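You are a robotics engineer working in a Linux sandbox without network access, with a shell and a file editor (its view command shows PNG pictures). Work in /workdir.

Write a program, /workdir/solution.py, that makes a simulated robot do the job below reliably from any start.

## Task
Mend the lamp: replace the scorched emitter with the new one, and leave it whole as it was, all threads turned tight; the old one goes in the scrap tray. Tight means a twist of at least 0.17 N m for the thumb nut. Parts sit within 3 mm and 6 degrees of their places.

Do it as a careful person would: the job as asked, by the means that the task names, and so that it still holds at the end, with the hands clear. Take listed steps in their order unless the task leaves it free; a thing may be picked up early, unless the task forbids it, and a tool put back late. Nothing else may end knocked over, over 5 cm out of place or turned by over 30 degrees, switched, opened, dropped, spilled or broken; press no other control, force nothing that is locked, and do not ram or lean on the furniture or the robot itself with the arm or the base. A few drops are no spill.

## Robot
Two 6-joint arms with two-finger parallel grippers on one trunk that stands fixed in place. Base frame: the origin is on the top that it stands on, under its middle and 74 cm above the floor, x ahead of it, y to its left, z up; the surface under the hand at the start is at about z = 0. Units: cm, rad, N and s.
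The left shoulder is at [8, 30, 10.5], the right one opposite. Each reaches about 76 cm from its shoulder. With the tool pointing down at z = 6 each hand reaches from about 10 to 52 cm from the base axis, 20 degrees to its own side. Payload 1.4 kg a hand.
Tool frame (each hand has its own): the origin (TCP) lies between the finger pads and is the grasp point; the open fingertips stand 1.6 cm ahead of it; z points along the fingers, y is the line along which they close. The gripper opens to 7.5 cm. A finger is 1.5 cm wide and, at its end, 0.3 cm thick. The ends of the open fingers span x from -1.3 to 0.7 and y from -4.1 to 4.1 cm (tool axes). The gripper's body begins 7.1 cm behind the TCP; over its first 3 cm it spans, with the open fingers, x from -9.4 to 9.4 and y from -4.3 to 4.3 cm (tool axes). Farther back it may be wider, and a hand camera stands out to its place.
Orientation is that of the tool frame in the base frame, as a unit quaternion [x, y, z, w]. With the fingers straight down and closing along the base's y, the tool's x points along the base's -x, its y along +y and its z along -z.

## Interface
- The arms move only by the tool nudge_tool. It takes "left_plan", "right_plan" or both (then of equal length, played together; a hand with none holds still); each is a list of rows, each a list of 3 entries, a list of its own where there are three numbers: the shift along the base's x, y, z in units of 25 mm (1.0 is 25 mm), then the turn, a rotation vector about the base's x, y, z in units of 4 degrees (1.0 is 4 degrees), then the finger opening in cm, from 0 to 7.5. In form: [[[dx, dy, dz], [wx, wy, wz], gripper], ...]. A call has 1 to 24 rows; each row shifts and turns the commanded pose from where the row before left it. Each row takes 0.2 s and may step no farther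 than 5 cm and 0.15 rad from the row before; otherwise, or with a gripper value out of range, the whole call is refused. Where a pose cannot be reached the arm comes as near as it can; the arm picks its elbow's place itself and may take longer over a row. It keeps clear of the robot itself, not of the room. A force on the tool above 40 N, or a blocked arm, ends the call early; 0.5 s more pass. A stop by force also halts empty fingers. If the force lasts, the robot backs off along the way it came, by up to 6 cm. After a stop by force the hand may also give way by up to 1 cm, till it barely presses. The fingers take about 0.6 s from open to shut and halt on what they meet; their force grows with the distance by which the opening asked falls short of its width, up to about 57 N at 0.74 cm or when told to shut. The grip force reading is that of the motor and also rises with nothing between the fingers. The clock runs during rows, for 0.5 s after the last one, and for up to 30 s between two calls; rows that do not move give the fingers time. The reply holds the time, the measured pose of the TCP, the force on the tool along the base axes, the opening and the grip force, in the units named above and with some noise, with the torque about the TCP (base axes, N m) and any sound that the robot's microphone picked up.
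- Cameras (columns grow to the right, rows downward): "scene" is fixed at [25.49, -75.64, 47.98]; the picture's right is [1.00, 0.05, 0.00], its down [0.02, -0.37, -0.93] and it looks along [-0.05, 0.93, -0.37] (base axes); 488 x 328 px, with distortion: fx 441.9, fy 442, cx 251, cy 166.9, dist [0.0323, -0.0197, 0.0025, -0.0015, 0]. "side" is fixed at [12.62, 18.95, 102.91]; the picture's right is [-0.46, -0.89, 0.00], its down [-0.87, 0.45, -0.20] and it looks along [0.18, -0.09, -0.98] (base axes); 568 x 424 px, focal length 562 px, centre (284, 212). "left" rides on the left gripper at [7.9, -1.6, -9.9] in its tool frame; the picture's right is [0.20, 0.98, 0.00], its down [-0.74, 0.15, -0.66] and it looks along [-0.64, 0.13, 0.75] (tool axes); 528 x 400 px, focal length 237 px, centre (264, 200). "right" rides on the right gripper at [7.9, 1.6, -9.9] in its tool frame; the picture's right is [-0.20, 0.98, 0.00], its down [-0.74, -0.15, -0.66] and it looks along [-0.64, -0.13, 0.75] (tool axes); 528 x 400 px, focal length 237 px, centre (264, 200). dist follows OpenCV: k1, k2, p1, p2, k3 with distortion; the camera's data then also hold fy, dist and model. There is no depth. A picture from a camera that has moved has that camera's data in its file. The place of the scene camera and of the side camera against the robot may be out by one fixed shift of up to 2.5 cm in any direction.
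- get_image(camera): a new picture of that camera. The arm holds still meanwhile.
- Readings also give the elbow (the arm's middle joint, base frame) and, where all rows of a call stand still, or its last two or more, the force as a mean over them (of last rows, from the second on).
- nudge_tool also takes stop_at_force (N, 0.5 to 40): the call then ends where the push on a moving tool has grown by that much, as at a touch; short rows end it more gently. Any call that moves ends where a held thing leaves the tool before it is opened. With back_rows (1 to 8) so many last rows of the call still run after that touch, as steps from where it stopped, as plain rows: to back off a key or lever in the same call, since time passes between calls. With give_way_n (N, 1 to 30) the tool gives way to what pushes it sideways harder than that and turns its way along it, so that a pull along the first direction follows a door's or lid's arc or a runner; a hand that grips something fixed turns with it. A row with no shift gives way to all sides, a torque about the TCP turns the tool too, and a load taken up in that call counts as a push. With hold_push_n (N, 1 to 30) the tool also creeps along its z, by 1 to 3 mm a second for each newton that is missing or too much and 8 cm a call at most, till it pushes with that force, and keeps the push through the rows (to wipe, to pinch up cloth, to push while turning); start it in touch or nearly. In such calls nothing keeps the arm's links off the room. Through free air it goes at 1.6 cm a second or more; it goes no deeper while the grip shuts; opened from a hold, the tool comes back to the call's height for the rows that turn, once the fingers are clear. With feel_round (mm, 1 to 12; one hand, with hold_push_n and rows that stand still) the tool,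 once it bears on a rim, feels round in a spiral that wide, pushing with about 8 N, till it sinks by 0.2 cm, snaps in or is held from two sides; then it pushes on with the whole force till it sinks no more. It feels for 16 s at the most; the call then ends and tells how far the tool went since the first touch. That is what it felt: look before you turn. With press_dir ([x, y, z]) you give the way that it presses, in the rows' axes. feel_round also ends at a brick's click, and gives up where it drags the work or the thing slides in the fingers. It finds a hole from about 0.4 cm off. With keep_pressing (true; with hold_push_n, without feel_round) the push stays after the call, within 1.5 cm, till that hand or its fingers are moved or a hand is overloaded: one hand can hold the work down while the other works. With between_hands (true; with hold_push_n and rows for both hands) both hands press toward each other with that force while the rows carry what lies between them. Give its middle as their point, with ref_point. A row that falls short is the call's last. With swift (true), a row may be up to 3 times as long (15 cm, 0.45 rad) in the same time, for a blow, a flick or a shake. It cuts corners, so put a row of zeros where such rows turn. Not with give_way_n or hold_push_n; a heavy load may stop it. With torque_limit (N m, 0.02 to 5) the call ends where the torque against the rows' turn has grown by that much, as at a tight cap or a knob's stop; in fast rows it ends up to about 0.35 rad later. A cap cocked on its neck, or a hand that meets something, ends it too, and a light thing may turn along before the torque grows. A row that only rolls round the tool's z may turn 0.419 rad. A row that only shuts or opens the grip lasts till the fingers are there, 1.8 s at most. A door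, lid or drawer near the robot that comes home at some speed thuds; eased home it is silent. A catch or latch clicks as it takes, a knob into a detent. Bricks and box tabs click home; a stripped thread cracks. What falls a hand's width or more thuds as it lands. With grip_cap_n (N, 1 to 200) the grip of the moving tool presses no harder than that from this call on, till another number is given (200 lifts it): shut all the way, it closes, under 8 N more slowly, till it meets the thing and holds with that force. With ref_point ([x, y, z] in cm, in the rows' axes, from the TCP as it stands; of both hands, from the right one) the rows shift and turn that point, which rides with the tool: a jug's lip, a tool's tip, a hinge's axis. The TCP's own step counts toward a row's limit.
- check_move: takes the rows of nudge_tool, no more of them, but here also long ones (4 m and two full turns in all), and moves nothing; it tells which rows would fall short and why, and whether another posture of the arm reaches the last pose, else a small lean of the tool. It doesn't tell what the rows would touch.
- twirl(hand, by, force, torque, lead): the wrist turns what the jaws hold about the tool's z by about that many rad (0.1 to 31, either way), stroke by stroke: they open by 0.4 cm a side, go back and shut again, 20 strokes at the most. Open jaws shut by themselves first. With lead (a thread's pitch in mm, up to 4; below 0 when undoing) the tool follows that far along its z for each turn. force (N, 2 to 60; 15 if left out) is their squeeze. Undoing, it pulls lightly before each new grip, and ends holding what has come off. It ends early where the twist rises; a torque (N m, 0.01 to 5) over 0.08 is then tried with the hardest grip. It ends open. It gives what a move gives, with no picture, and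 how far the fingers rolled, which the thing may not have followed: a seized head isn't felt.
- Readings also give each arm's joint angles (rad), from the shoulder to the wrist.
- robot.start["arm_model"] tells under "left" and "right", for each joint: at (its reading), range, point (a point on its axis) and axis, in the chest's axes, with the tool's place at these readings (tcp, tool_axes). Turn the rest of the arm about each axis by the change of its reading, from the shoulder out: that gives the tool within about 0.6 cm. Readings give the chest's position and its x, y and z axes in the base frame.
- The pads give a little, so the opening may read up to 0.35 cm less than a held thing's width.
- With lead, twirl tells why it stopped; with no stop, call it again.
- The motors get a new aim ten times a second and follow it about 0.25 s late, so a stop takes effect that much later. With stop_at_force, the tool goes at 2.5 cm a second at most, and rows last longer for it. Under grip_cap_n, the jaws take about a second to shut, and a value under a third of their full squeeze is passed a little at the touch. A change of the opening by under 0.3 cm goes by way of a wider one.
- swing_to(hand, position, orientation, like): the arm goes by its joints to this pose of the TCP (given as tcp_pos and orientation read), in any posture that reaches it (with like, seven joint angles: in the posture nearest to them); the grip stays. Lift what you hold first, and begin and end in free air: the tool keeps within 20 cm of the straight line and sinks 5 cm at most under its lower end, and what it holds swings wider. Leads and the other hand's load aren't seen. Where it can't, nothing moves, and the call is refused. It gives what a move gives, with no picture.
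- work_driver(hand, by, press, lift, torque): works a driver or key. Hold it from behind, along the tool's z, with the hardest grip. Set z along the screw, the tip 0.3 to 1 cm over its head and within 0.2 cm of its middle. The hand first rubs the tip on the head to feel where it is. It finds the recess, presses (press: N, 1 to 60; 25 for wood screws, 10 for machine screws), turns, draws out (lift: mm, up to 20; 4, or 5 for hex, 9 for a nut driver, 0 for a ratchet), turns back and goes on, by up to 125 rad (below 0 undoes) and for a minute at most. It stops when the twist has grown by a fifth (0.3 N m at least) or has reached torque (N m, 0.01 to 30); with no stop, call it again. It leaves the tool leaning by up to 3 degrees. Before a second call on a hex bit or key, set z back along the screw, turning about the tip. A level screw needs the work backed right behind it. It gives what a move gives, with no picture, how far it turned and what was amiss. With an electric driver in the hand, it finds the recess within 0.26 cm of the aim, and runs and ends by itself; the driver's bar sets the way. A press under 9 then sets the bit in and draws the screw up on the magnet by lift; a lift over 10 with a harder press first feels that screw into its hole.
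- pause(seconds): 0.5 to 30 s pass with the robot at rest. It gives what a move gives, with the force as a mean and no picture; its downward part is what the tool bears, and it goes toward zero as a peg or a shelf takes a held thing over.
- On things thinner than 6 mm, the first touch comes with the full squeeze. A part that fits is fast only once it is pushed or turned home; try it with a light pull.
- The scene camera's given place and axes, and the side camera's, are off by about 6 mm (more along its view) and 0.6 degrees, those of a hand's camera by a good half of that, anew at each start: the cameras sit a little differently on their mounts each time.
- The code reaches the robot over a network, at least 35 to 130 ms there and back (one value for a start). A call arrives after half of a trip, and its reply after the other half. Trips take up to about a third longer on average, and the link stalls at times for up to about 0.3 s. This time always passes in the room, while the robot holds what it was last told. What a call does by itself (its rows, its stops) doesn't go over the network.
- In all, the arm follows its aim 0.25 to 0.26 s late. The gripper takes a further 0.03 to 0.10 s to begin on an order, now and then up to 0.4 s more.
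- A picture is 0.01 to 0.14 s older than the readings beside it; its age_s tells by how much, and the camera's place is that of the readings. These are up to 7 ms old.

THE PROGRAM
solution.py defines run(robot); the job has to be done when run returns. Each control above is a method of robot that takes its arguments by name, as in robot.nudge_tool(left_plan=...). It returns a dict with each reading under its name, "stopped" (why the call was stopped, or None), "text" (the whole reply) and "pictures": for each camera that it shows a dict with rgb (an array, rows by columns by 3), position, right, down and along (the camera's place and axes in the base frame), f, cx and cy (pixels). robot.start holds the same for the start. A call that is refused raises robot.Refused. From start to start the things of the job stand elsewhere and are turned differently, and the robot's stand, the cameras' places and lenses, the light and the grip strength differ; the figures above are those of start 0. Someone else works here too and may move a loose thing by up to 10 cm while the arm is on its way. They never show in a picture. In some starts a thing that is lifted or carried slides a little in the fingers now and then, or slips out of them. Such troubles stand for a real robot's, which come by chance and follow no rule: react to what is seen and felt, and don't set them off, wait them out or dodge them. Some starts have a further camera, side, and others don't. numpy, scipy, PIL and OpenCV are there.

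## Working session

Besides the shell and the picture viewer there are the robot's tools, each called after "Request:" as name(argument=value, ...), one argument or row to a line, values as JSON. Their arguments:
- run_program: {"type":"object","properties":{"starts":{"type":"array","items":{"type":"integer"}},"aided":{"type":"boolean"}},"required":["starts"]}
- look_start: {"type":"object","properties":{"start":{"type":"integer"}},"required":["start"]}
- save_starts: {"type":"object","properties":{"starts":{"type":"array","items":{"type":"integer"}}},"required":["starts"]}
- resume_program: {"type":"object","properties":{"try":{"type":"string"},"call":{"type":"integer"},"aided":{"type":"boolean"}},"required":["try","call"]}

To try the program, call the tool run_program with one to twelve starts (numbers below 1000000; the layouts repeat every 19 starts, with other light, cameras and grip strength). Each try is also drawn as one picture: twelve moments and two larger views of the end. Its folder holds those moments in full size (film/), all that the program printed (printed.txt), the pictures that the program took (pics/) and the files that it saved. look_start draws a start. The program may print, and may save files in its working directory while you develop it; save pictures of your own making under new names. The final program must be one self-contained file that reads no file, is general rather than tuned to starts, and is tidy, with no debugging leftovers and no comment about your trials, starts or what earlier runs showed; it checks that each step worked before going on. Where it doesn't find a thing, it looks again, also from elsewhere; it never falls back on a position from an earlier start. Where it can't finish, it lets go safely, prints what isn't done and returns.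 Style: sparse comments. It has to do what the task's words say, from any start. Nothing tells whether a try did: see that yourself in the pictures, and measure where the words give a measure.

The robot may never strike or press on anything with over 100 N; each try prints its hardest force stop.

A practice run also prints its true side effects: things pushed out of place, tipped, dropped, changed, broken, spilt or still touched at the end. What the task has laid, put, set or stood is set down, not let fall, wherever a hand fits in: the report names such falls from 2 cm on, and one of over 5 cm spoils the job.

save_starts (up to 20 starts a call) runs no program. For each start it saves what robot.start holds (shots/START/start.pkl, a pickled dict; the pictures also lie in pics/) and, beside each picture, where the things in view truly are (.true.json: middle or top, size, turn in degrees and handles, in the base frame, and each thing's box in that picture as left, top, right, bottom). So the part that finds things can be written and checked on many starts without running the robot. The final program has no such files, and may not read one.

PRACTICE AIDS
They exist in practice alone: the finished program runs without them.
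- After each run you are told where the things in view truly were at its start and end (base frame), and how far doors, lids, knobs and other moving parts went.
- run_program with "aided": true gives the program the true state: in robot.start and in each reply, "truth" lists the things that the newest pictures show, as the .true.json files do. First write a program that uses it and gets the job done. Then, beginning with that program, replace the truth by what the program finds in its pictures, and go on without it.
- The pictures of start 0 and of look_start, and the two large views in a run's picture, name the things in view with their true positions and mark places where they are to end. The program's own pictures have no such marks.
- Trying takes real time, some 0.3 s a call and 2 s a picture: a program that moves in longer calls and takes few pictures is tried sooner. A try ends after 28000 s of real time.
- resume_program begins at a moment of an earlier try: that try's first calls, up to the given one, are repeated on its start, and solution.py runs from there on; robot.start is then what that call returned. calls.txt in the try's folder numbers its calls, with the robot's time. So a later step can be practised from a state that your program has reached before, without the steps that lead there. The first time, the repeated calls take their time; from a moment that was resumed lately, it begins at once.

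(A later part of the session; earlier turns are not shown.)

```bash
cd /workdir && wc -l src/*.py solution.py && ls runs | tail -3 && cat body_drill.py && cat dr.sh ev.sh build.sh
```

```text
   132 src/a_geom.py
   288 src/b_vision.py
   119 src/c_models.py
   103 src/c_view.py
   184 src/d_arm.py
   242 src/e_bench.py
   156 src/f_hand.py
   521 src/g_job.py
   237 src/h_nuts.py
  2061 solution.py
  4043 total
031_start220
031_start222
031_start223

# practice only: lets parts fall on their way, to exercise the recovery
def _drop(w,part,seat,r):
    s=w.hand;G=raised(seat,STUD_TOP+1.0-seat[2,3])
    here=s.tool();goal=downward(G[:3,3]+1.8*Z,heading_of(here))
    path=s.way_to(goal,0) or [goal]
    wt=np.array([1/(3+norm(T[:2,3]-s.bench.lamp.pose[:2,3])) for T in path])
    for _ in range(20):
        T=path[r.choice(len(path),p=wt/wt.sum())]
        T=pose(T[:3,3]+np.r_[r.uniform(-1.5,1.5,2),r.uniform(0,.5)],T[:3,:3]@rot(r.uniform(-1,1,3)*(.1,.3,.3)))
        p=s.way_to(T,6)
        if p: s.move(*p);break
    o=s.opening;at=part.middle()
    s.held,part.lost=None,True;s.fingers(s.gap+0.8);s.send([s.q]*3);s.fingers(o)
    LOG('DROP',part.name,at)
def _drill(w,part,seat,n,r):
    for _ in range(n):
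        t0=Logged.t
        try:
            if not w.hand.held: persist(w,lambda:w.take_squarely(part) if part is not w.bench.old else (w.pick(part),w.lift(1.5)),3)
            _drop(w,part,seat,r);t0=Logged.t
            if part is w.bench.old: persist(w,lambda:w.discard(part),3)
            else: persist(w,lambda:w.take_squarely(part),3)
            LOG('RESULT ok',part.name,round(Logged.t-t0))
        except Trouble as e:
            LOG('RESULT FAIL',part.name,round(Logged.t-t0),e);w.back_off();break
    if w.hand.held: persist(w,lambda:w.hand.held and w.set_aside())
def _run(robot):
    r=np.random.default_rng(int(robot.start['pictures']['scene']['rgb'].astype(np.int64).sum())+SEED)
    bench=Bench();hand,view,fit=choose_hand([Hand(robot,name,bench) for name in ('right','left')])
    w=Worker(hand);w.survey(view,fit);studs=[Stud(w,nut) for nut in bench.nuts]
    LOG('STEP','a b c d');persist(w,studs[0].undo);persist(w,studs[1].undo)
    for i in (0,1): _drill(w,bench.nuts[i],studs[i].seat,2,r)
    persist(w,lambda:w.clear_away(bench.frame))
    _drill(w,bench.old,bench.lamp.pose,2,r)
    _drill(w,bench.new,bench.lamp.pose,2,r)
    _drill(w,bench.frame,bench.lamp.pose,3,r)
LIMIT=1700;SEED=0
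#!/bin/bash
for d in runs/$1*; do echo "== $d"; awk '$3=="DROP"{printf "%s ",$1;f=""} $3=="FOUND"{f=f" "$NF} $3=="TROUBLE"{f=f" T"} $3=="RESULT"{print $1,$4,$6,$7"s",$8,$9,$10,$11,$12,$13,$14,"|",substr(f,1,60)} /Error|Interrupt:/{print}' $d/out.txt | tr -s ' '; done
#!/bin/bash
for d in runs/$1*; do echo "== $d"; awk '$3=="STEP"{printf "[%s %s %s %s] ",$1,$4,$6,$7} $3=="TROUBLE"||$3=="FOUND"||$3=="SAYS"{printf "\n   %s\n",substr($0,1,120)} /Error/{print}' $d/out.txt | grep -v '^$' | uniq -f2 | head -${2:-24}; done
#!/bin/bash
# build.sh body.py : sources + logger + test body
cd /workdir; cat src/*.py logw.py $1 > solution.py
```

```bash
cd /workdir && cat src/g_job.py
```

```text
# ---------------------------------------------------------------- looking about

def find_lamp(view, foot):
    ground = grid(np.arange(5.0, 60), np.arange(-60.0, 60))
    ground = ground[(norm(ground[:, :2] - foot) < 46) & view.open_to_view(apply(view.world, ground + SINK_TOP * Z))]
    places = view.climb(LAMP, lying(LAMP, ground, [Z]), np.array([1, 1, 1, 0.3, 0.3, 1]))
    fit = max((view.refine(LAMP, T, T, springs(1, 0.1)) for T in places), key=lambda one: one.score)
    T = inv(view.world) @ fit.T
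    brass = min(view.likeness(NUT, fit.T @ flat(0, y, NUT_FOOT))[0] for y in (-STUD_Y, STUD_Y))
    LOG('find_lamp', round(fit.support, 2), round(fit.count), round(brass, 2), round(view.likeness(LAMP, fit.T)[0], 2), T[:3, 3], round(tilt_of(T) / DEG, 1))
    upright = tilt_of(T) < 10 * DEG and abs(T[2, 3]) < 4
    return fit if upright and fit.support > 0.45 and fit.count > 150 and brass > 0.35 and view.likeness(LAMP, fit.T)[0] > 0.7 else None


def choose_hand(hands):
    """The hand nearest to the lamp, with a view from it and the lamp's fit in that. The other hand is parked."""
    for hand in hands:
        hand.move(raised(hand.tool(), 2), hand.post(0, 26, 15), hand.post(-0.45, 22, 15))
    for inward, hand in itertools.product((0.55, 0.85, 0.2, -0.2), hands):
        hand.move(hand.post(inward, 24, 19, 0.35))
        view = hand.look()
        fit = find_lamp(view, hand.foot)
        if fit and (inv(view.world) @ fit.T)[1, 3] * hand.side > -2:
            idle = hands[hand is hands[0]]
            for place in np.linspace(idle.foot, idle.tool()[:2, 3], 5):
                hand.bench.fence(place, ARM_RADIUS)
            hand.bench.fence(hand.foot, FOOT_RADIUS, FOOT_HEIGHT)
            return hand, view, fit
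        hand.park()
    raise Trouble('the lamp was not found')


class Worker:
    """Finds, picks up, sets down and fits loose parts."""

    def __init__(self, hand):
        self.hand, self.bench = hand, hand.bench

    def survey(self, view, fit):
        hand, bench = self.hand, self.bench
        shots, sightings = [view.shot], [(hand.q, fit)]

        def views():
            return (View(data, hand.mount, gap, q, hand.forward(q + hand.usual_bias)) for data, gap, q in shots)
        lamp = hand.calibrate(sightings, inv(view.world) @ fit.T)
        stations = ((0, 12, 15, 0), (-0.7, 10, 14, 0.3), (-1.6, 4, 14, 0), (0, 2, 13, 0), (1.6, 4, 14, 0), (0.7, 9, 13, 0))
        for i, station in enumerate(stations):
            hand.move(hand.facing(lamp[:3, 3], *station), opening=3.0 if i < 2 else 7.5)
            view = hand.look(study=i < 2)
            shots.append(view.shot)
            fit = view.locate(LAMP, view.world @ lamp, springs(1, 0.05), reach=25)
            if fit.support > 0.45:
                sightings.append((hand.q, fit))
                lamp = hand.calibrate(sightings, lamp)
        if len(sightings) < 4:
            raise Trouble('the lamp could not be measured')
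        lamp = max((lamp, lamp @ flat(0, 0, 0, np.pi)), key=lambda T: sum(
            view.refine(LAMP, view.world @ T, view.world @ T, springs(0.3, 0.02)).score for view in views()))
        places = [flat(0, 0), flat(0, 0, SINK_TOP), flat(0, 0, FRAME_FOOT), flat(0, STUD_Y, NUT_FOOT), flat(0, -STUD_Y, NUT_FOOT)]
        for thing, place in zip([bench.lamp, bench.old, bench.frame] + bench.nuts, places):
            thing.pose, thing.lost, thing.mounted = lamp @ place, False, thing in (bench.old, bench.frame)
        for post in ((1.0, 22, 16), (0.6, 14, 14), (-0.1, 14, 14), (0.0, 24, 16)):
            hand.move(hand.post(*post))
            shots.append(hand.look().shot)
        for view in views():
            bench.chart(view)
        for thing in (bench.tray, bench.new):
            spotted = [(bench.spot(thing, view), thing.pose) for view in views()]
            spotted = [(fit.score, T) for fit, T in spotted if fit and T[2, 3] < 0.5]
            if spotted:
                thing.pose = max(spotted, key=lambda pair: pair[0])[1]
            else:
                self.find(thing)
            bench.chart()
        bench.mark_leaflet()

    def viewpoints(self, thing):
        hand = self.hand
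        places = ([] if thing.pose is None else [thing.middle()]) + [self.bench.lamp.middle()]
        for place, (turn, back) in itertools.product(places, ((0, 5), (1.6, 2), (-1.6, 2))):
            yield hand.facing(place, turn, back, 14)
        for (radius, lean), inward in itertools.product(((22, 0), (34, 0.2), (14, 0)), (1.0, 0.5, 0.0, -0.5)):
            yield hand.post(inward, radius, 15, lean)
        for inward, turn in itertools.product((0.9, 0.0), (-1.8, 1.8)):
            yield hand.post(inward, 18, 15) @ flat(0, 0, 0, turn)

    def find(self, thing, view=None):
        hand, bench = self.hand, self.bench
        thing.lost, thing.mounted = True, False
        for view in filter(None, itertools.chain([view or hand.look()], map(hand.look_from, list(self.viewpoints(thing))))):
            bench.chart(view)
            if bench.spot(thing, view) and self.confirm(thing, view):
                LOG('FOUND', thing.name, thing.pose[:3, 3], round(yaw_of(thing.pose) / DEG), round(tilt_of(thing.pose) / DEG))
                return
        thing.mirages, thing.settled = [], thing is bench.tray
        raise Trouble(f'the {thing.name} was not found')

    def confirm(self, thing, view):
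        """Looks at a thing just spotted from other sides, till one pose fits the views."""
        hand, bench, place = self.hand, self.bench, thing.middle()
        seen_from = wrap(np.arctan2(*(place - inv(view.world)[:3, 3])[1::-1]) - hand.bearing(place))
        turns = [turn for turn in (0, -1.0, 1.0, -1.7, 1.7) if abs(turn - seen_from) > 0.6][:3]
        views, guesses, sure = [view], [thing.pose] + thing.twins(thing.pose), False
        for view in filter(None, (hand.look_from(hand.facing(place, turn, 2, place[2] + 5)) for turn in turns)):
            bench.chart(view)
            views.append(view)
            if bench.spot(thing, view):
                guesses += [thing.pose] + thing.twins(thing.pose)
            fits = bench.weigh(thing, guesses, views)
            sure = len(fits) > 1 and any(fit.support > 0.45 and fit.score > 45 + 8 * min(thing.model.radius, 5) for fit in fits)
            LOG('confirm', sure, thing.middle(), round(tilt_of(thing.pose) / DEG), len(views), [(round(fit.support, 2), round(fit.score)) for fit in fits])
            if sure and len(fits) == len(views) and (len(views) > 2 or bench.resting(thing, thing.pose) is not None):
                break
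            if len(fits) < len(views) - 1:
                break
        thing.lost = not sure
        thing.mirages += [] if sure else [place]
        return sure

    def sight(self, thing, twins=False):
        """Looks at a thing from close by. If it is not in its place, finds it and returns False."""
        view = self.hand.look()
        self.bench.chart(view)
        fit = self.bench.track(thing, view, twins, twins)
        if fit:
            self.hand.anchor(thing.pose @ inv(fit.T) @ self.hand.mount)
        else:
            thing.mirages.append(thing.middle())
            self.find(thing, view)
        return fit is not None

    # ------------------------------------------------------------ picking up

    def grips(self, part):
        """(cost, tool pose, width) for the ways to grip the part as it lies."""
        T, body = part.pose, part.model.solids[-1].points
        waist, R, scrap = body.mean(axis=0), part.pose[:3, :3], part is self.bench.old
        closings = [(s * R[:, i], cost) for i, cost in enumerate((0, 0.6, 0.3 if scrap else 1.2)) for s in (-1, 1)]
        if part.model is NUT:
            closings[:4] = [(R @ rot(k * np.pi / 8 * Z) @ X, 0) for k in range(16)]
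        # A tilted part can also be taken by its edges, with the fingers level.
        closings += [(unit(y * (1, 1, 0)), cost + 0.8) for y, cost in closings if 0.15 < abs(y[2]) < 0.7]
        shifts = (0, -2.5, 2.5) if part.model is FRAME else (0,) if part.model is NUT else (0, -1, 1)
        for y, cost in closings:
            width = np.ptp(apply(T, part.model.outline) @ y)
            if abs(y[2]) > 0.75 or width > 6:
                continue
            down = unit(y * y[2] - Z)
            square = np.arctan2(np.cross(down, -R[:, 2]) @ y, -down @ R[:, 2])
            along = unit(np.cross(y, R[:, 2])) if abs(y @ R[:, 2]) < 0.5 else R[:, 1]
            for roll in np.r_[np.clip(square, -0.95, 0.95), np.arange(-0.9, 0.91, 0.06)]:
                z = rot(roll * y) @ down
                tool = pose(apply(T, waist), np.c_[np.cross(y, z), y, z]) @ pose((-0.1, 0, -1.1))
                sunk = tool[2, 3] + min(tool[2, :3] @ (x, 0, TIP) for x in FINGER_CUTS[0][1:3]) - apply(T, waist)[2] + waist[2]
                turn = abs(wrap(heading_of(tool) - self.hand.bearing(T[:3, 3])))
                habit = part.grip is not None and part.model is not NUT and y @ R @ part.grip[:3, 1] > 0.9
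                fumbled = sum(norm(twist_of(inv(S) @ tool) * (1, 1, 1, 6, 6, 6)) < 4 for S in part.fumbles)
                total = cost + angle_between(z, -Z if scrap else -R[:, 2]) + 0.02 * turn ** 2 - 0.1 * habit + 0.4 * fumbled
                for shift, rise in itertools.product(shifts, (0.22, 0.45, 0.8)):
                    yield total + 0.4 * rise + 0.1 * abs(shift), pose(shift * along + (rise - sunk) * Z) @ tool, width

    def above(self, part, T, height=1.0):
        """T drawn back between the fingers' faces till their tips are that high over the part."""
        y = T[:3, 1]
        way = unit(Z - y * y[2])
        return pose(way * (part.span()[1] + height - apply(T, TIP * Z)[2]) / way[2]) @ T

    def shows(self, part, T):
        """Whether the camera sees most of the part from the tool's pose T."""
        eye, points = apply(T, inv(self.hand.mount)[:3, 3]), apply(part.pose, part.model.specks[::4, :3])
        hidden = [other.model.hides(apply(inv(other.pose), eye), apply(inv(other.pose), points)) for other in self.bench.known(part)]
        return np.any(hidden, axis=0).mean() < 0.4

    def choose_grip(self, part):
        hand = self.hand
        for cost, T, width in sorted(self.grips(part), key=lambda grip: grip[0]):
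            for opening in (width + 1.4, width + 0.7):
                if hand.slack(T, opening, part) < 0 or not self.shows(part, T):
                    continue
                hover = self.above(part, T)
                way_in = [pose(p, T[:3, :3]) for p in np.linspace(T[:3, 3], hover[:3, 3], 4)[1:]] + [raised(hover, h) for h in (1.5, 3)]
                if all(hand.slack(S, opening, part) > 0 for S in way_in) and hand.reaches(T, way_in[-1]):
                    LOG('grip', part.name, round(cost, 2), round(opening - width, 1), T[:3, 3], round(heading_of(T), 2), round(np.pi - tilt_of(T), 2))
                    return inv(part.pose) @ T, width, opening
        part.lost = True
        raise Trouble(f'the {part.name} cannot be gripped where it lies')

    def pick(self, part):
        hand, planned = self.hand, None
        if part.lost:
            self.find(part)
        for attempt in range(16):
            fresh = planned is None or norm(twist_of(inv(planned) @ part.pose) * (1, 1, 1, 6, 6, 6)) > 0.8 + 0.08 * attempt
            if fresh:
                planned, (grip, width, opening) = part.pose, self.choose_grip(part)
            hover = self.above(part, part.pose @ grip)
            miss = twist_of(pose(-TIP * Z) @ inv(hand.tool()) @ hover @ pose(TIP * Z))
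            if norm(miss[:3]) > 1.2 or norm(miss[3:]) > 0.15 or hand.opening != opening:
                hand.travel(hover, opening)
            elif norm(miss[:2]) > 0.15 + 0.02 * attempt or norm(miss[3:]) > 0.035 + 0.004 * attempt or attempt == 0:
                hand.correct(hover, TIP * Z, 0.3, 1.3 * DEG)
            else:
                hand.move(part.pose @ grip, pace=0.6)
                if self.close_on(part, grip, width):
                    return
                part.fumbles, planned = part.fumbles + [planned @ grip], None
                continue
            if not self.sight(part, twins=fresh and attempt < 4):
                part.fumbles, planned = part.fumbles + [planned @ grip], None
        part.lost = True
        part.mirages.append(part.middle())
        raise Trouble(f'the {part.name} could not be gripped')

    def straddle(self, part, grip):
        """Whether the part shows between the open fingers, which are then put right."""
        hand, expected = self.hand, part.middle()
        for _ in range(3):
            view = hand.look()
            # Metal loses its colour in the hand's shadow.
            view.colours[WARM] = view.colours[OPAQUE]
            fit = self.bench.track(part, view)
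            if not fit or norm(part.middle() - expected) > 0.6:
                return False
            hand.anchor(part.pose @ inv(fit.T) @ hand.mount)
            LOG('at', twist_of(inv(part.pose @ grip) @ hand.tool()) / (1, 1, 1, DEG, DEG, DEG))
            size = (abs(apply(inv(hand.tool()) @ part.pose @ grip, TIP * Z) - TIP * Z) / (0.2, 0.35, 0.13)).max()
            if size > 1:
                hand.correct(part.pose @ grip, TIP * Z, 0.1)
            if size < 2:
                break
        return True

    def close_on(self, part, grip, width):
        hand = self.hand
        back = self.above(part, hand.tool(), 2)
        if self.straddle(part, grip):
            part.settled = False
            hand.fingers(max(width - 0.9, 0))
            LOG('closed', hand.gap, width)
            if part.model in EMITTERS and min(width, hand.gap) > 3 and (hand.gap > 3.75) != (width > 3.75):
                # The fingers tell an emitter's length from its width better than the picture does.
                part.pose, width = part.pose @ flat(0, 0, 0, np.pi / 2), 7.6 - width
            if abs(hand.gap - width + 0.1) < 0.3:
                hand.hold(part, inv(part.pose) @ hand.tool())
                return True
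            hand.fingers(width + 1.2)
        hand.move(back, pace=1)
        self.sight(part, twins=True)
        return False

    def lift(self, height):
        hand, part = self.hand, self.hand.held
        q, before = hand.q, hand.tool()
        for more in (0, 0.6):
            hand.move(raised(before, height + more), pace=0.5)
            if not part or hand.tool()[2, 3] > before[2, 3] + height - 0.9:
                return
        hand.send([q])
        hand.held = None
        raise Trouble(f'the {part.name} is stuck')

    def back_off(self):
        """After a mishap: frees the fingers of anything that they are not meant to hold, and rises."""
        hand = self.hand
        if not hand.held and hand.gap > hand.opening + 0.2:
            hand.fingers(min(hand.gap + 1.2, 7.5))
        self.lift(np.clip(13 - hand.tool()[2, 3], 0, 3))

    def let_go(self):
        hand, part = self.hand, self.hand.held
        hand.send([hand.q])
        hand.held = None
        opening = next((hand.gap + more for more in (1.3, 0.9) if hand.slack(raised(hand.tool(), 0.5), hand.gap + more, part) > 0), hand.gap + 0.6)
        hand.move(self.above(part, hand.tool(), 1.8), opening=opening, pace=0.8)

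    def held_squarely(self):
        part = self.hand.held
        tips = apply(part.grip, TIP * Z)
        if part.model is NUT:
            return tilt_of(part.grip) > np.pi - 0.12 and norm(tips[:2]) < 0.6 and -0.2 < tips[2] < 1.1
        return tilt_of(part.grip) > np.pi - 0.25 and abs(part.grip[0, 1]) > 0.9 and tips[2] > -0.1

    # ------------------------------------------------------------ setting down

    def attitudes(self, any_side):
        """(cost, the tool's turn at heading zero) with which the held part comes to rest, the more upright the cheaper."""
        grip = self.hand.held.grip
        for up, (lean, leeway) in itertools.product((Z, X, -X, Y, -Y, -Z), ((0, 0), (0, 0.09), (0, 0.18), (0, 0.3), (0, 0.45), (0.25, 0.3), (0.45, 0.5))):
            R = downward((0, 0, 0), 0, lean)[:3, :3]
            turn = swing(R @ grip[:3, :3].T @ up, Z)
            if up[2] or leeway < 0.2:
                yield (0 if any_side else 20) * (1 - up[2]) + 6 * leeway + norm(turn), rot(unit(turn) * max(norm(turn) - leeway, 0)) @ R

    def over(self, spot, R):
        """The tool's pose with that turn at which the held part touches down, its middle over the spot."""
        part = self.hand.held
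        T = pose(R=R) @ inv(part.grip)
        return pose(spot - np.r_[apply(T, part.model.middle)[:2], apply(T, part.model.outline)[:, 2].min()], R)

    def choose_landing(self, spots, costs, any_side):
        hand, bench, part = self.hand, self.bench, self.hand.held
        fingers, options = gripper_points(hand.gap + 1.4), []
        points = np.vstack([fingers, apply(inv(part.grip), part.model.outline)])
        for cost, R in self.attitudes(any_side):
            if (apply(self.over(np.zeros(3), R), fingers)[:, 2] + 0.1 > np.minimum(0.1 * (TIP - fingers[:, 2]), 0.6)).all():
                for i, turn in itertools.product(np.argsort(costs)[:80], np.linspace(-1.8, 1.8, 9)):
                    heading = hand.bearing(spots[i]) + turn
                    options.append((cost + costs[i] + 0.1 * turn ** 2 + 0.3 * abs(wrap(heading - heading_of(hand.tool()))), i, heading, R))
        for choosy, (_, i, heading, R) in itertools.product((not any_side, False), sorted(options, key=lambda option: option[0])):
            T = self.over(spots[i], rot(heading * Z) @ R)
            top = (T @ inv(part.grip))[:3, 2]
            if choosy and top[2] < 0.7:
                # A part that is not upright yet needs room for a leaning grip.
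                regrip = downward(spots[i] + 2.4 * Z, heading if top[2] < -0.7 else np.arctan2(-top[1], -top[0]), 0.78)
                if not all(hand.slack(pose(d) @ regrip, 6, part) > 0 for d in (X, -X, Y, -Y)) or not hand.reaches(regrip):
                    continue
            if bench.clearance(apply(raised(T, 1.0), points), part).min() > 0.85 and hand.reaches(raised(T, -1), raised(T, 5)):
                if hand.slack(raised(T, 0.3), hand.gap + 1.4, part) > 0:
                    return spots[i], T[:3, :3]
        raise Trouble(f'there is no room for the {part.name}')

    def touch_down(self, T):
        hand = self.hand
        for depth in (0.5, 1.0, 1.6):
            hand.move(raised(T, -depth), pace=0.5)
            LOG('down', round(hand.tool()[2, 3] - T[2, 3], 2), depth)
            if hand.tool()[2, 3] > T[2, 3] - depth + 0.25:
                break
        self.let_go()

    def set_aside(self):
        """Sets the held part down on a roomy spot of the table."""
        hand, bench, part = self.hand, self.bench, self.hand.held
        for _ in range(4):
            free = cv2.distanceTransform((bench.bare & (bench.heights == 0)).astype(np.uint8), cv2.DIST_L2, 5).ravel()
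            room = np.minimum(free, bench.distance(CELLS + 0.5 * Z, bench.known(part))) - part.model.radius
            radius = norm(CELLS[:, :2] - hand.foot)
            costs = 0.1 * norm(CELLS[:, :2] - part.middle()[:2]) + (abs(radius - 28) / 8) ** 2 + 0.8 * np.maximum(5 - room, 0)
            good = (room > 1.5) & (radius < 45) & (CELLS % 2 == 0).all(axis=1)
            spot, R = self.choose_landing(CELLS[good], costs[good], False)
            LOG('aside', part.name, spot)
            hand.travel(raised(self.over(spot, R), 3))
            view = hand.look()
            around = CELLS[norm(CELLS - spot) < part.model.radius + 1]
            points = apply(view.world, around)
            taken = view.open_to_view(points, bench.others(view)) & ~view.colours[TABLE][view.pixels(points)]
            LOG('taken', taken.sum(), len(taken))
            if taken.sum() < 3 + 0.1 * len(around):
                self.touch_down(self.over(spot, R))
                part.settled = tilt_of(part.pose) < 0.2
                part.settled = self.sight(part, twins=True)
                return
            bench.bare[bench.cells(around[taken])] = False
            bench.chart()
        raise Trouble(f'there is no room for the {part.name}')

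    def in_tray(self, part):
        """Looks into the tray, where the part shows as a patch that is not red."""
        hand, bench, tray = self.hand, self.bench, self.bench.tray
        floor = grid(np.arange(-4, 4.1, 0.25), np.arange(-5.5, 5.6, 0.25)) + 0.5 * Z
        for back, lean in ((3, 0), (6, 0.2), (10, 0.4), (14, 0.5)):
            view = hand.look_from(hand.facing(tray.middle(), 0, back, 12, lean))
            fit = view and bench.track(tray, view)
            if fit:
                view.world, points = fit.T @ inv(tray.pose), apply(fit.T, floor)
                patch = view.open_to_view(points, bench.others(view, part)) & ~view.colours[RED][view.pixels(points)]
                LOG('patch', patch.sum())
                if part.lost and patch.sum() > 50:
                    part.pose = tray.pose @ pose(floor[patch].mean(axis=0))
                part.lost, part.settled = patch.sum() <= 50, patch.sum() > 50
                return part.settled
            if view:
                self.find(tray, view)
        raise Trouble('the scrap tray cannot be looked into')

    def discard(self, part):
        hand, tray = self.hand, self.bench.tray
        if not hand.held:
            if part.settled and self.in_tray(part):
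                return
            try:
                self.pick(part)
            except Trouble:
                # What has fallen into the tray is set down anew only if the fingers get at it.
                self.back_off()
                if part.mounted or not self.in_tray(part):
                    raise
                return
            self.lift(1.5)
        inside, landing = grid(np.linspace(-1.6, 1.6, 5), np.linspace(-3, 3, 7)) + 0.4 * Z, None
        for _ in range(8):
            if tray.lost:
                self.find(tray)
            if landing is None:
                spot, R = self.choose_landing(apply(tray.pose, inside), 0.3 * norm(inside), True)
                landing = apply(inv(tray.pose), spot)
            T, before = self.over(apply(tray.pose, landing), R), tray.pose
            hand.travel(raised(T, 4.2))
            if not self.sight(tray) or norm(twist_of(inv(before) @ tray.pose) * (1, 1, 1, 6, 6, 6)) > 1:
                landing = None
                continue
            T = self.over(apply(tray.pose, landing), R)
            hand.move(raised(T, 3), raised(T, 1.5), pace=0.8)
            self.touch_down(T)
            if self.in_tray(part):
                return
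            break
        raise Trouble(f'the {part.name} is not in the scrap tray')

    # ------------------------------------------------------------ fitting parts

    def take_squarely(self, part):
        """Picks the part up, by way of the table as often as it takes to turn it upright."""
        for _ in range(5):
            if not self.hand.held:
                self.pick(part)
                self.lift(1.5)
            self.hand.look()
            LOG('held', apply(part.grip, TIP * Z), round(180 - tilt_of(part.grip) / DEG, 1))
            if self.held_squarely():
                return
            self.set_aside()
        raise Trouble(f'the {part.name} could not be gripped squarely')

    def miss(self, part, seat):
        """The held part's shift and turn from its seat, as a new picture shows them."""
        self.hand.look_at_lamp()
        if part.model is NUT:
            spin = flat(0, 0, 0, yaw_of(inv(seat) @ part.pose))
            part.grip, part.pose = spin @ part.grip, part.pose @ inv(spin)
        miss = twist_of(inv(seat) @ part.pose)
        LOG('miss', miss / (1, 1, 1, DEG, DEG, DEG))
        if not self.held_squarely() and miss[2] > 0.3:
            raise Trouble(f'the {part.name} slid in the fingers')
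        return miss

    def caught(self, nut, seat):
        """Whether the stud's tip has caught the held nut. If so, the tip tells its distance better than the picture does."""
        hand = self.hand
        miss, ray = (seat - nut.pose)[:3, 3], unit((nut.pose - hand.tool() @ inv(hand.mount))[:3, 3])
        LOG('caught', miss - (miss @ ray) * ray, round(miss @ ray, 2), round(tilt_of(nut.pose) / DEG, 1))
        if norm(np.cross(miss, ray)) > 0.13 or norm(miss) > 0.35:
            return False
        nut.grip = inv(pose((miss @ ray) * ray) @ nut.pose) @ hand.tool()
        hand.anchor(pose(miss) @ nut.pose @ nut.grip)
        return True

    def thread(self, part, seat, tips):
        """Brings the held part's holes onto the pins or studs, which stand that high over the seat. Returns the seat as turned."""
        hand = self.hand
        turns = np.arange(0, 2 * np.pi, np.pi / 12 if part.model is NUT else np.pi)
        wanted = STROKE if part.model is NUT else 0

        def cost(T):
            tool = T @ inv(part.grip)
            turn = abs(wrap(heading_of(tool) - hand.bearing(T[:3, 3]) - wanted))
            return turn + 10 * (not hand.reaches(tool, raised(tool, 3))) - (part.model is FRAME and np.allclose(T, seat))
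        seat = min((seat @ flat(0, 0, 0, turn) for turn in turns), key=cost)
        hand.travel(raised(seat, STUD_TOP + 1.2 - seat[2, 3]) @ part.grip)
        slack, pressed = 0.045, False
        for _ in range(50):
            miss = self.miss(part, seat)
            off, over = norm(miss[:2]) + 0.7 * part.model.radius * abs(miss[5]), miss[2] - tips
            if part.model is NUT and pressed and self.caught(part, seat):
                return seat
            pressed = False
            if part.model is not NUT and over < -0.12 and off < 0.25:
                hand.move(raised(hand.tool(), -miss[2] - 0.3), pace=0.4)
                if self.miss(part, seat)[2] < 0.3:
                    return seat
                self.lift(tips + 0.5)
            elif over < 0.45 and off < slack + 0.03 * (over < 0.1) and norm(miss[3:5]) < 2.5 * DEG:
                # The shoulder alone lowers the hand with the least swerve.
                hand.hop(-(max(over, 0.15) + 0.3) / hand.jacobian(hand.q)[1][2, 1] * np.eye(6)[1])
                slack, pressed = 0.045, True
            elif over < 0.06:
                self.lift(0.35 - over)
            else:
                height = 0.3 if off < 0.3 or over < 0.5 else 0.6
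                goal = raised(seat, tips + height) @ part.grip
                if over > height + 0.35:
                    hand.move(goal, pace=max(0.2, over / 5))
                else:
                    hand.correct(goal, inv(part.grip)[:3, 3], 0.12, 1.5 * DEG)
                slack = min(slack + 0.003, 0.09)
        raise Trouble(f'the {part.name} does not go onto its seat')

    def seated(self, part, height):
        """Looks whether the part sits in the middle of the lamp at that height."""
        part.mounted = False
        view = self.hand.look_at_lamp()
        others = self.bench.others(view, part)
        seat = min((self.bench.lamp.pose @ flat(0, 0, height, turn) for turn in (0, np.pi)),
                   key=lambda T: abs(yaw_of(inv(T) @ part.pose)))
        fit = view.locate(part.model, view.world @ seat, springs(0.3, 0.05), others)
        miss = twist_of(inv(view.world @ seat) @ fit.T)
        LOG('seated', part.name, miss / (1, 1, 1, DEG, DEG, DEG))
        part.lost = not self.bench.judge(part, view, fit, others) or norm(miss[:3]) > 0.3 or norm(miss[3:]) > 5 * DEG
        part.mounted = not part.lost
        part.pose = seat @ flat(miss[0], miss[1], 0, miss[5]) if part.mounted else seat
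        return part.mounted

    def fit(self, part, height, tips):
        self.take_squarely(part)
        self.thread(part, self.bench.lamp.pose @ flat(0, 0, height), tips - height)
        self.let_go()
        if not self.seated(part, height):
            raise Trouble(f'the {part.name} is not on its seat')

    def clear_away(self, part):
        """Gets the part off the lamp and onto the table."""
        if not self.hand.held:
            if part.lost:
                self.find(part)
            if part.span()[1] < 4.5:
                return
            self.pick(part)
            self.lift(2.5)
        self.set_aside()
```

```bash
cd /workdir && cat src/h_nuts.py src/f_hand.py logw.py
```

```text
# ---------------------------------------------------------------- the thumb nuts

STROKE, LEAD = 1.7, 0.1 / (2 * np.pi)  # a stroke turns the hand from -STROKE to STROKE; cm per rad
THREAD = 0.61  # a nut comes off this high over its seat
NUT_GRIP = downward((0.1, 0, 1.87), 0)
NUT_OPEN, NUT_SHUT = 3.7, 1.5
TIGHT = 0.38  # N m beyond the friction, well over the 0.17 asked for


class Stud:
    """Turns a nut on one stud. Heights count from the nut's seat, angles from the middle of a stroke."""

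    def __init__(self, worker, nut):
        self.worker, self.hand, self.bench, self.nut = worker, worker.hand, worker.bench, nut
        self.seat = flat(*nut.pose[:3, 3], self.hand.bearing(nut.pose[:3, 3]))
        self.height, self.angle, self.friction = 0.0, 0.0, []

    def place(self, angle, height=None):
        return self.seat @ flat(0, 0, self.height if height is None else height, angle)

    def carries_nut(self):
        if self.nut.lost:
            self.worker.find(self.nut)
        off = inv(self.seat) @ self.nut.pose
        return not self.hand.held and norm(off[:2, 3]) < 0.6 and abs(off[2, 3]) < THREAD + 0.5 and tilt_of(off) < 0.15

    def measure(self):
        view, nut = self.hand.look_at_lamp(), self.nut
        others = self.bench.others(view, nut)
        fit = view.locate(NUT, view.world @ self.place(0), springs((0.01, 0.01, 0.2), 0.002), others, 10)
        if not self.bench.judge(nut, view, fit, others):
            nut.lost = True
            raise Trouble('a thumb nut is not on its stud')
        height = (inv(view.world @ self.seat) @ fit.T)[2, 3]
        LOG('nut', round(self.height, 3), round(height, 3), twist_of(inv(self.place(self.angle) @ NUT_GRIP) @ self.hand.tool()) / (1, 1, 1, DEG, DEG, DEG))
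        if abs(height - self.height) > 0.18:
            self.height = height
        nut.pose, nut.lost = self.place(0), False

    def line_up(self, over=0.0):
        for attempt in range(5):
            self.measure()
            goal = raised(self.place(self.angle), over) @ NUT_GRIP
            miss = twist_of(pose(-Z) @ inv(self.hand.tool()) @ goal @ pose(Z))
            size = max(norm(miss[:3]) / 0.18, norm(miss[3:5]) / (1.5 * DEG))
            if size > 1:
                self.hand.correct(goal, Z)
            if size < 2:
                return
        raise Trouble('the hand does not come to the thumb nut')

    def approach(self, angle):
        self.angle = angle
        self.hand.travel(raised(self.place(angle), 2.2) @ NUT_GRIP, NUT_OPEN)
        self.line_up(2.2)
        self.hand.move(self.place(angle) @ NUT_GRIP, pace=0.6)

    def leave(self):
        self.hand.send([self.hand.q])
        self.hand.move(raised(self.hand.tool(), 3.2), opening=NUT_OPEN, pace=1)

    def turn(self, angle, opening=None, grip=NUT_GRIP, press=0.0):
        """Swings the hand round the stud, with the nut unless the fingers are open. Returns the twist against the turn."""
        hand, path, q = self.hand, [], self.hand.q
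        height = self.height + (0 if opening == NUT_OPEN else LEAD * (angle - self.angle))
        n = 1 + int(abs(angle - self.angle) / (0.3 if opening == NUT_OPEN else 0.25))
        for at, level in np.linspace((self.angle, self.height), (angle, height), n + 1)[1:]:
            q = hand.solve(self.place(at, level - press) @ grip, q)
            if q is None:
                raise Trouble('a thumb nut is out of reach')
            path.append(q)
        reply = hand.follow(path, opening=opening, swift=True)
        twist = -np.sign(angle - self.angle) * reply[hand.name + '_torque'][2]
        LOG('turn', round(angle, 2), 'twist', twist, 'gap', hand.gap, reply[hand.name + '_force'])
        self.angle, self.height = angle, height
        return twist

    def comes_off(self, grip=None):
        """Pulls lightly at the gripped nut, and ends holding it if it is free."""
        hand, nut = self.hand, self.nut
        q, before = hand.q, hand.tool()
        hand.hold(nut, inv(self.place(self.angle)) @ before if grip is None else grip)
        hand.move(raised(before, 1.2), pace=0.5)
        LOG('pull', round(hand.tool()[2, 3] - before[2, 3], 2), hand.reply[hand.name + '_force'])
        if hand.tool()[2, 3] < before[2, 3] + 0.45:
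            hand.held, nut.pose = None, self.place(0)
            hand.send([q])
        return hand.held is nut

    def undo(self):
        if self.carries_nut():
            self.approach(-STROKE)
            for _ in range(20):
                self.line_up()
                self.turn(STROKE, NUT_SHUT)
                if self.height > THREAD and self.comes_off():
                    self.worker.lift(1.0)
                    break
                self.turn(-STROKE, NUT_OPEN)
            else:
                raise Trouble('a thumb nut does not come off')
        self.worker.clear_away(self.nut)

    def start(self):
        """Sets the nut on the stud and turns it till the thread holds it."""
        for _ in range(3):
            self.worker.take_squarely(self.nut)
            seat = self.worker.thread(self.nut, self.place(0, THREAD), STUD_TOP - NUT_FOOT - THREAD)
            self.angle, self.height = yaw_of(inv(self.seat) @ seat), THREAD
            self.hand.held, self.nut.pose = None, seat
            self.turn(-STROKE, grip=self.nut.grip, press=0.3)
            if not self.comes_off(self.nut.grip):
                return
        raise Trouble('a thumb nut does not take its thread')

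    def run_down(self):
        """Screws the nut on till it is just short of the frame, which would tip under one nut alone."""
        if self.carries_nut():
            self.approach(STROKE)
        else:
            self.start()
            self.turn(STROKE, NUT_OPEN)
        for _ in range(20):
            self.line_up()
            left = (self.height - 0.025) / LEAD
            if left < 0.5:
                return self.leave()
            twist = self.turn(STROKE - min(left, 2 * STROKE), NUT_SHUT)
            self.friction.append(twist)
            if left < 2 * STROKE or (twist > np.median(self.friction) + 0.25 and self.height < 0.15):
                return self.leave()
            if self.height > THREAD - 0.04 and self.comes_off():
                self.start()
            self.turn(STROKE, NUT_OPEN)
        raise Trouble('a thumb nut does not run down')

    def tighten(self, wanted):
        """Turns in ever smaller steps till the twist is reached or the fingers slip. Returns the angle that it took."""
        friction, turned = np.clip(np.median(self.friction or [0.1]), 0.03, 0.2), 0.0
        self.approach(0.9)
        for _ in range(8):
            self.line_up()
            self.hand.fingers(NUT_SHUT)
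            twist = peak = 0.0
            while self.angle > -STROKE + 0.3:
                by = np.clip((wanted - twist) / 1.2, 0.07, min(0.3, 0.07 + turned))
                twist, turned = self.turn(self.angle - by) - friction, turned + by
                peak = max(peak, twist)
                if twist >= wanted or (peak > 0.3 and twist < peak - 0.1):
                    self.leave()
                    return turned
            self.hand.send([self.hand.q])
            self.turn(0.9, NUT_OPEN)
        raise Trouble('a thumb nut does not get tight')


# ---------------------------------------------------------------- the job

def tighten_evenly(studs):
    for stud in studs[::-1]:
        stud.tighten(TIGHT / 2)
    for i in range(8):
        if studs[1 - i % 2].tighten(TIGHT) < 0.3 and i > 0:
            return
    raise Trouble('the thumb nuts do not stay tight')


def inspect_lamp(worker, studs):
    hand, bench = worker.hand, worker.bench
    hand.travel(hand.facing(bench.lamp.middle(), 0, 1, 13), 7.5)
    if not worker.seated(bench.frame, FRAME_FOOT):
        raise Trouble('the window frame is not on its seat')
    for stud in studs:
        stud.measure()
        if stud.height > 0.2:
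            raise Trouble('a thumb nut is not down on the window frame')


def persist(worker, action, tries=8):
    for attempt in range(tries):
        try:
            if attempt:
                worker.back_off()
            return action()
        except Exception:
            LOG('TROUBLE', WHY())
            if attempt == tries - 1:
                raise


def withdraw(worker):
    """Sets down what the hand still holds and takes the hand out of the way."""
    hand = worker.hand
    if hand.held:
        worker.set_aside()
    hand.travel(hand.post(-0.45, 22, 15), 7.5)


def run(robot):
    bench = Bench()
    try:
        hand, view, fit = choose_hand([Hand(robot, name, bench) for name in ('right', 'left')])
        worker = Worker(hand)
        worker.survey(view, fit)
    except Exception as trouble:
        print(f'Nothing is done: {trouble}.')
        return
    studs = [Stud(worker, nut) for nut in bench.nuts]
    steps = [('take off the first thumb nut', studs[0].undo),
             ('take off the second thumb nut', studs[1].undo),
             ('lift off the window frame', lambda: worker.clear_away(bench.frame)),
             ('put the scorched emitter in the scrap tray', lambda: worker.discard(bench.old)),
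             ('fit the new emitter', lambda: worker.fit(bench.new, SINK_TOP, PIN_TOP)),
             ('put the window frame back', lambda: worker.fit(bench.frame, FRAME_FOOT, STUD_TOP)),
             ('screw on the first thumb nut', studs[0].run_down),
             ('screw on the second thumb nut', studs[1].run_down),
             ('tighten the thumb nuts', lambda: tighten_evenly(studs)),
             ('check the lamp', lambda: inspect_lamp(worker, studs)),
             ('check the scrap tray', lambda: worker.discard(bench.old))]
    try:
        while steps:
            LOG('STEP', steps[0][0])
            hand.relax()
            persist(worker, steps[0][1])
            del steps[0]
        print('The lamp is mended.')
    except Exception as trouble:
        print(f'Stopped: {trouble}. Not done: {", ".join(name for name, _ in steps)}.')
    try:
        if steps:
            worker.back_off()
        persist(worker, lambda: withdraw(worker), 3)
    except Exception as trouble:
        print(f'The hand is not clear: {trouble}.')
    LOG('DONE')


# ---------------------------------------------------------------- a hand that sees

class Hand(Arm):
    """The joint readings are off by a bias, which pictures of things of known pose reveal."""

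    def __init__(self, robot, name, bench):
        super().__init__(robot, name)
        self.bench, self.held = bench, None
        self.told_mount, self.finger_shots = self.mount, []
        self.usual_bias = np.zeros(6)
        self.study_fingers(robot.start['pictures'][name])

    def study_fingers(self, data):
        self.finger_shots.append((Picture(data), self.gap))
        self.mount = find_mount(self.finger_shots, self.told_mount, self.side).T

    def send(self, commands, opening=None, **options):
        reply = super().send(commands, opening, **options)
        if self.held:
            part, part.pose = self.held, self.tool() @ inv(self.held.grip)
            if self.gap < self.opening + 0.2 or 'left the tool' in (reply['stopped'] or ''):
                self.held, part.lost = None, True
                raise Trouble(f'the {part.name} slipped out')
        if reply['stopped']:
            raise Trouble(reply['stopped'])
        return reply

    def look(self, study=False):
        data = self.robot.get_image(camera=self.name)['pictures'][self.name]
        if study:
            self.study_fingers(data)
        self.bias = self.usual_bias
        view = View(data, self.mount, self.gap, self.q, self.tool())
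        if self.held:
            self.check_grip(view)
        return view

    def hold(self, part, grip):
        """grip is the tool's pose in the part's frame. A nut, being round, is taken to face as the hand does."""
        self.held, part.grip = part, flat(0, 0, 0, -heading_of(grip)) @ grip if part.model is NUT else grip
        part.pose, part.mounted, part.settled = self.tool() @ inv(part.grip), False, False
        part.mirages, part.fumbles = [], []

    def check_grip(self, view):
        """Measures where the held part sits in the fingers."""
        part, prior = self.held, self.mount @ inv(self.held.grip)
        others = self.bench.others(view, part)
        fit = view.locate(part.model, prior, springs(0.3, 0.04), others)
        if fit.support < 0.55 or not self.bench.judge(part, view, fit, others):
            slides = RANDOM.normal(size=(4000, 6)) * (0.6, 0.1, 0.6, 0.04, 0.4, 0.04)
            middle = inv(part.grip) @ pose(part.model.middle)
            guesses = self.tool() @ poses(middle[:3, 3] + slides[:, :3], Rotation.from_rotvec(slides[:, 3:]).as_matrix() @ middle[:3, :3])
            fits = [view.refine(part.model, T, T, springs(0.3, 0.04), others) for T in view.climb(part.model, guesses, LOOSE / 2)]
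            fit = max([fit] + fits, key=lambda one: one.score + 60 * view.likeness(part.model, one.T, others)[0])
        if part.model is NUT and view.clutter(NUT, fit.T, others) > 0.3:
            rival = view.locate(NUT, part.twins(prior)[0], springs(0.3, 0.04), others)
            fit = max(fit, rival, key=lambda one: self.bench.judge(part, view, one, others))
        self.hold(part, inv(fit.T) @ self.mount)

    def anchor(self, T):
        """Takes the bias under which the tool has the pose T."""
        q = self.solve(T, self.q)
        if q is not None:
            self.bias = self.bias + q - self.q
        if self.held:
            self.held.pose = self.tool() @ inv(self.held.grip)

    def look_at_lamp(self):
        bench, view = self.bench, self.look()
        model, mounted = BODY, [thing for thing in bench.known() if thing.mounted]
        for thing in mounted:
            model = model.plus(thing.model, inv(bench.lamp.pose) @ thing.pose)
        fit = view.locate(model, view.world @ bench.lamp.pose, springs(0.15, (0.002, 0.002, 0.004)),
                          bench.others(view, bench.lamp, *mounted))
        LOG('lamp', round(fit.support, 2), round(fit.count), twist_of(inv(view.world @ bench.lamp.pose) @ fit.T) / (1, 1, 1, DEG, DEG, DEG))
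        if fit.support < 0.4:
            raise Trouble('the lamp is out of sight')
        self.anchor(bench.lamp.pose @ inv(fit.T) @ self.mount)
        view.world = self.mount @ inv(self.tool())
        return view

    def calibrate(self, sightings, lamp):
        """Fits the bias and the lamp's pose to (joint readings, fit of the lamp) pairs."""
        floor = np.linalg.inv(springs(0.04, 0.003))
        weights = [np.linalg.cholesky(np.linalg.inv(4 * fit.cov + floor)).T for _, fit in sightings]

        def misses(x):
            return np.concatenate([x[:6] / 0.05] + [
                weight @ twist_of(inv(fit.T) @ self.mount @ inv(self.forward(q + x[:6])) @ flat(x[6], x[7], 0, x[8]))
                for (q, fit), weight in zip(sightings, weights)])
        x = least_squares(misses, np.r_[self.usual_bias, lamp[:2, 3], yaw_of(lamp)], loss='soft_l1', x_scale='jac').x
        self.bias = self.usual_bias = x[:6]
        LOG('calibrate', x[:6] / DEG, x[6:], abs(misses(x)[6:]).reshape(-1, 6).max(axis=1))
        return flat(x[6], x[7], 0, x[8])

    def post(self, inward, radius, height, lean=0.0):
        bearing = -self.side * inward
        return downward((*(self.foot + radius * toward(bearing)), height), bearing, lean)

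    def facing(self, place, turn, back, height, lean=0.0):
        heading = self.bearing(place) + turn
        return downward((*(place[:2] - back * toward(heading)), height), heading, lean)

    def reaches(self, *places):
        return all(self.room(self.solve(T)) > 0.06 for T in places)

    def slack(self, T, opening, *but):
        """By how much the gripper clears everything, less an allowance that grows from the fingertips back."""
        points = gripper_points(opening)
        return (self.bench.clearance(apply(T, points), *but) - np.minimum(0.12 + 0.1 * (TIP - points[:, 2]), 0.6)).min()

    def eased(self, T):
        """T leant outward as far as the wrist's range calls for, or None."""
        axis = rot(self.bearing(T[:3, 3]) * Z) @ -Y
        leant = (pose(T[:3, 3], rot(lean * axis) @ T[:3, :3]) for lean in np.arange(0, 0.31, 0.05))
        return next((S for S in leant if self.room(self.solve(S)) > 0.02), None)

    def route(self, stops, opening):
        """Poses through the stops, each raised as far as it takes to pass over things, or None."""
        points = gripper_points(max(opening, self.gap))
        if self.held:
            points = np.vstack([points, apply(inv(self.held.grip), np.vstack([self.held.model.outline, self.held.model.specks[::3, :3]]))])
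        line = stops[:1] + [T for A, B in zip(stops, stops[1:]) for T in self.between(A, B, 2.5)]
        heights = []
        for T in line:
            lifts = (lift for lift in np.arange(0, 16, 0.4) if self.bench.clearance(apply(raised(T, lift), points), self.held).min() > 1.6)
            heights.append(T[2, 3] + next(lifts, 99))
        path = [self.eased(raised(T, max(heights[max(i - 1, 0):i + 2]) - T[2, 3])) for i, T in enumerate(line)]
        return None if any(T is None for T in path) else path

    def way_to(self, goal, opening):
        start = self.tool()
        detours = [[]]
        for radius, ends in itertools.product((None, 22, 30), ([goal], [start], [start, goal])):
            detours.append([self.post(-self.side * self.bearing(T[:3, 3]), radius or norm(T[:2, 3] - self.foot), 12) for T in ends])
        return next(filter(None, (self.route([start, *stops, goal], opening) for stops in detours)), None)

    def travel(self, goal, opening=None):
        path = self.way_to(goal, opening or 0)
        if not path:
            raise Trouble('there is no clear way')
        self.move(*path, goal, opening=opening)

    def look_from(self, goal):
        """A view from the goal or from as near above it as is free, or None."""
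        opening = None if self.held else 7.5
        path = self.way_to(goal, opening or 0)
        if not path:
            return None
        self.move(*path, opening=opening)
        return self.look()

    def park(self):
        self.move(self.post(-0.45, 22, 15))
import zlib
class Logged:
    n=0;t=0
    def __init__(s,r):
        s._r=r;s.start=r.start;s.Refused=r.Refused;s.f=open('log.pkl','wb');s._w('start',{},r.start)
    def _w(s,n,k,o):
        import pickle
        o=dict(o);o['pictures']={c:{**p,'rgb':cv2.imencode('.png',p['rgb'])[1].tobytes()} for c,p in o.get('pictures',{}).items()}
        o['state']=_state()
        pickle.dump((n,k,o),s.f);s.f.flush()
    def __getattr__(s,n):
        def f(**k):
            o=getattr(s._r,n)(**k);s._w(n,k,o);Logged.n+=1;Logged.t=o.get('time_s',Logged.t)
            if n!='get_image' and extra(o)[1:]: LOG('SAYS',extra(o)[1:])
            if Logged.t>LIMIT: raise KeyboardInterrupt('too long')
            return o
        return f
_out=[];_hands=[];LIMIT=2500
def _state():
    if not _hands: return None
    b=_hands[0].bench
    return dict(things=[(t.pose,t.grip,t.lost) for t in b.things],hands={h.name:(h.mount,h.usual_bias,h.bias,b.things.index(h.held) if h.held else None,h.opening) for h in _hands},bare=np.packbits(b.bare),fences=zlib.compress(b.fences.astype(np.uint8).tobytes()),flags=[(t.mounted,t.settled) for t in b.things],seen=np.packbits(b.seen))
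def P(*x):
    if not _out: _out.append(open('out.txt','w'));np.set_printoptions(precision=2,suppress=True,linewidth=200,legacy='1.25')
    print(*x,file=_out[0],flush=True)
def LOG(*x): P(Logged.n,round(Logged.t),*x)
def WHY():
    import sys,traceback
    e=sys.exc_info()[1]
    return e if isinstance(e,Trouble) else 'BUG '+traceback.format_exc()
def extra(o): return [l for l in o['text'].split('\n') if not l.startswith(('left_','right_','chest','head pan','stops so','left joints','right joints'))]
_init=Hand.__init__
def _init2(s,*a):
    _init(s,*a);_hands.append(s)
Hand.__init__=_init2
_run=run
def run(robot):
    import traceback,time
    try: _run(Logged(robot))
    except BaseException: P(traceback.format_exc());print('FAILED',traceback.format_exc()[-150:])
    P('cpu',time.process_time())
```

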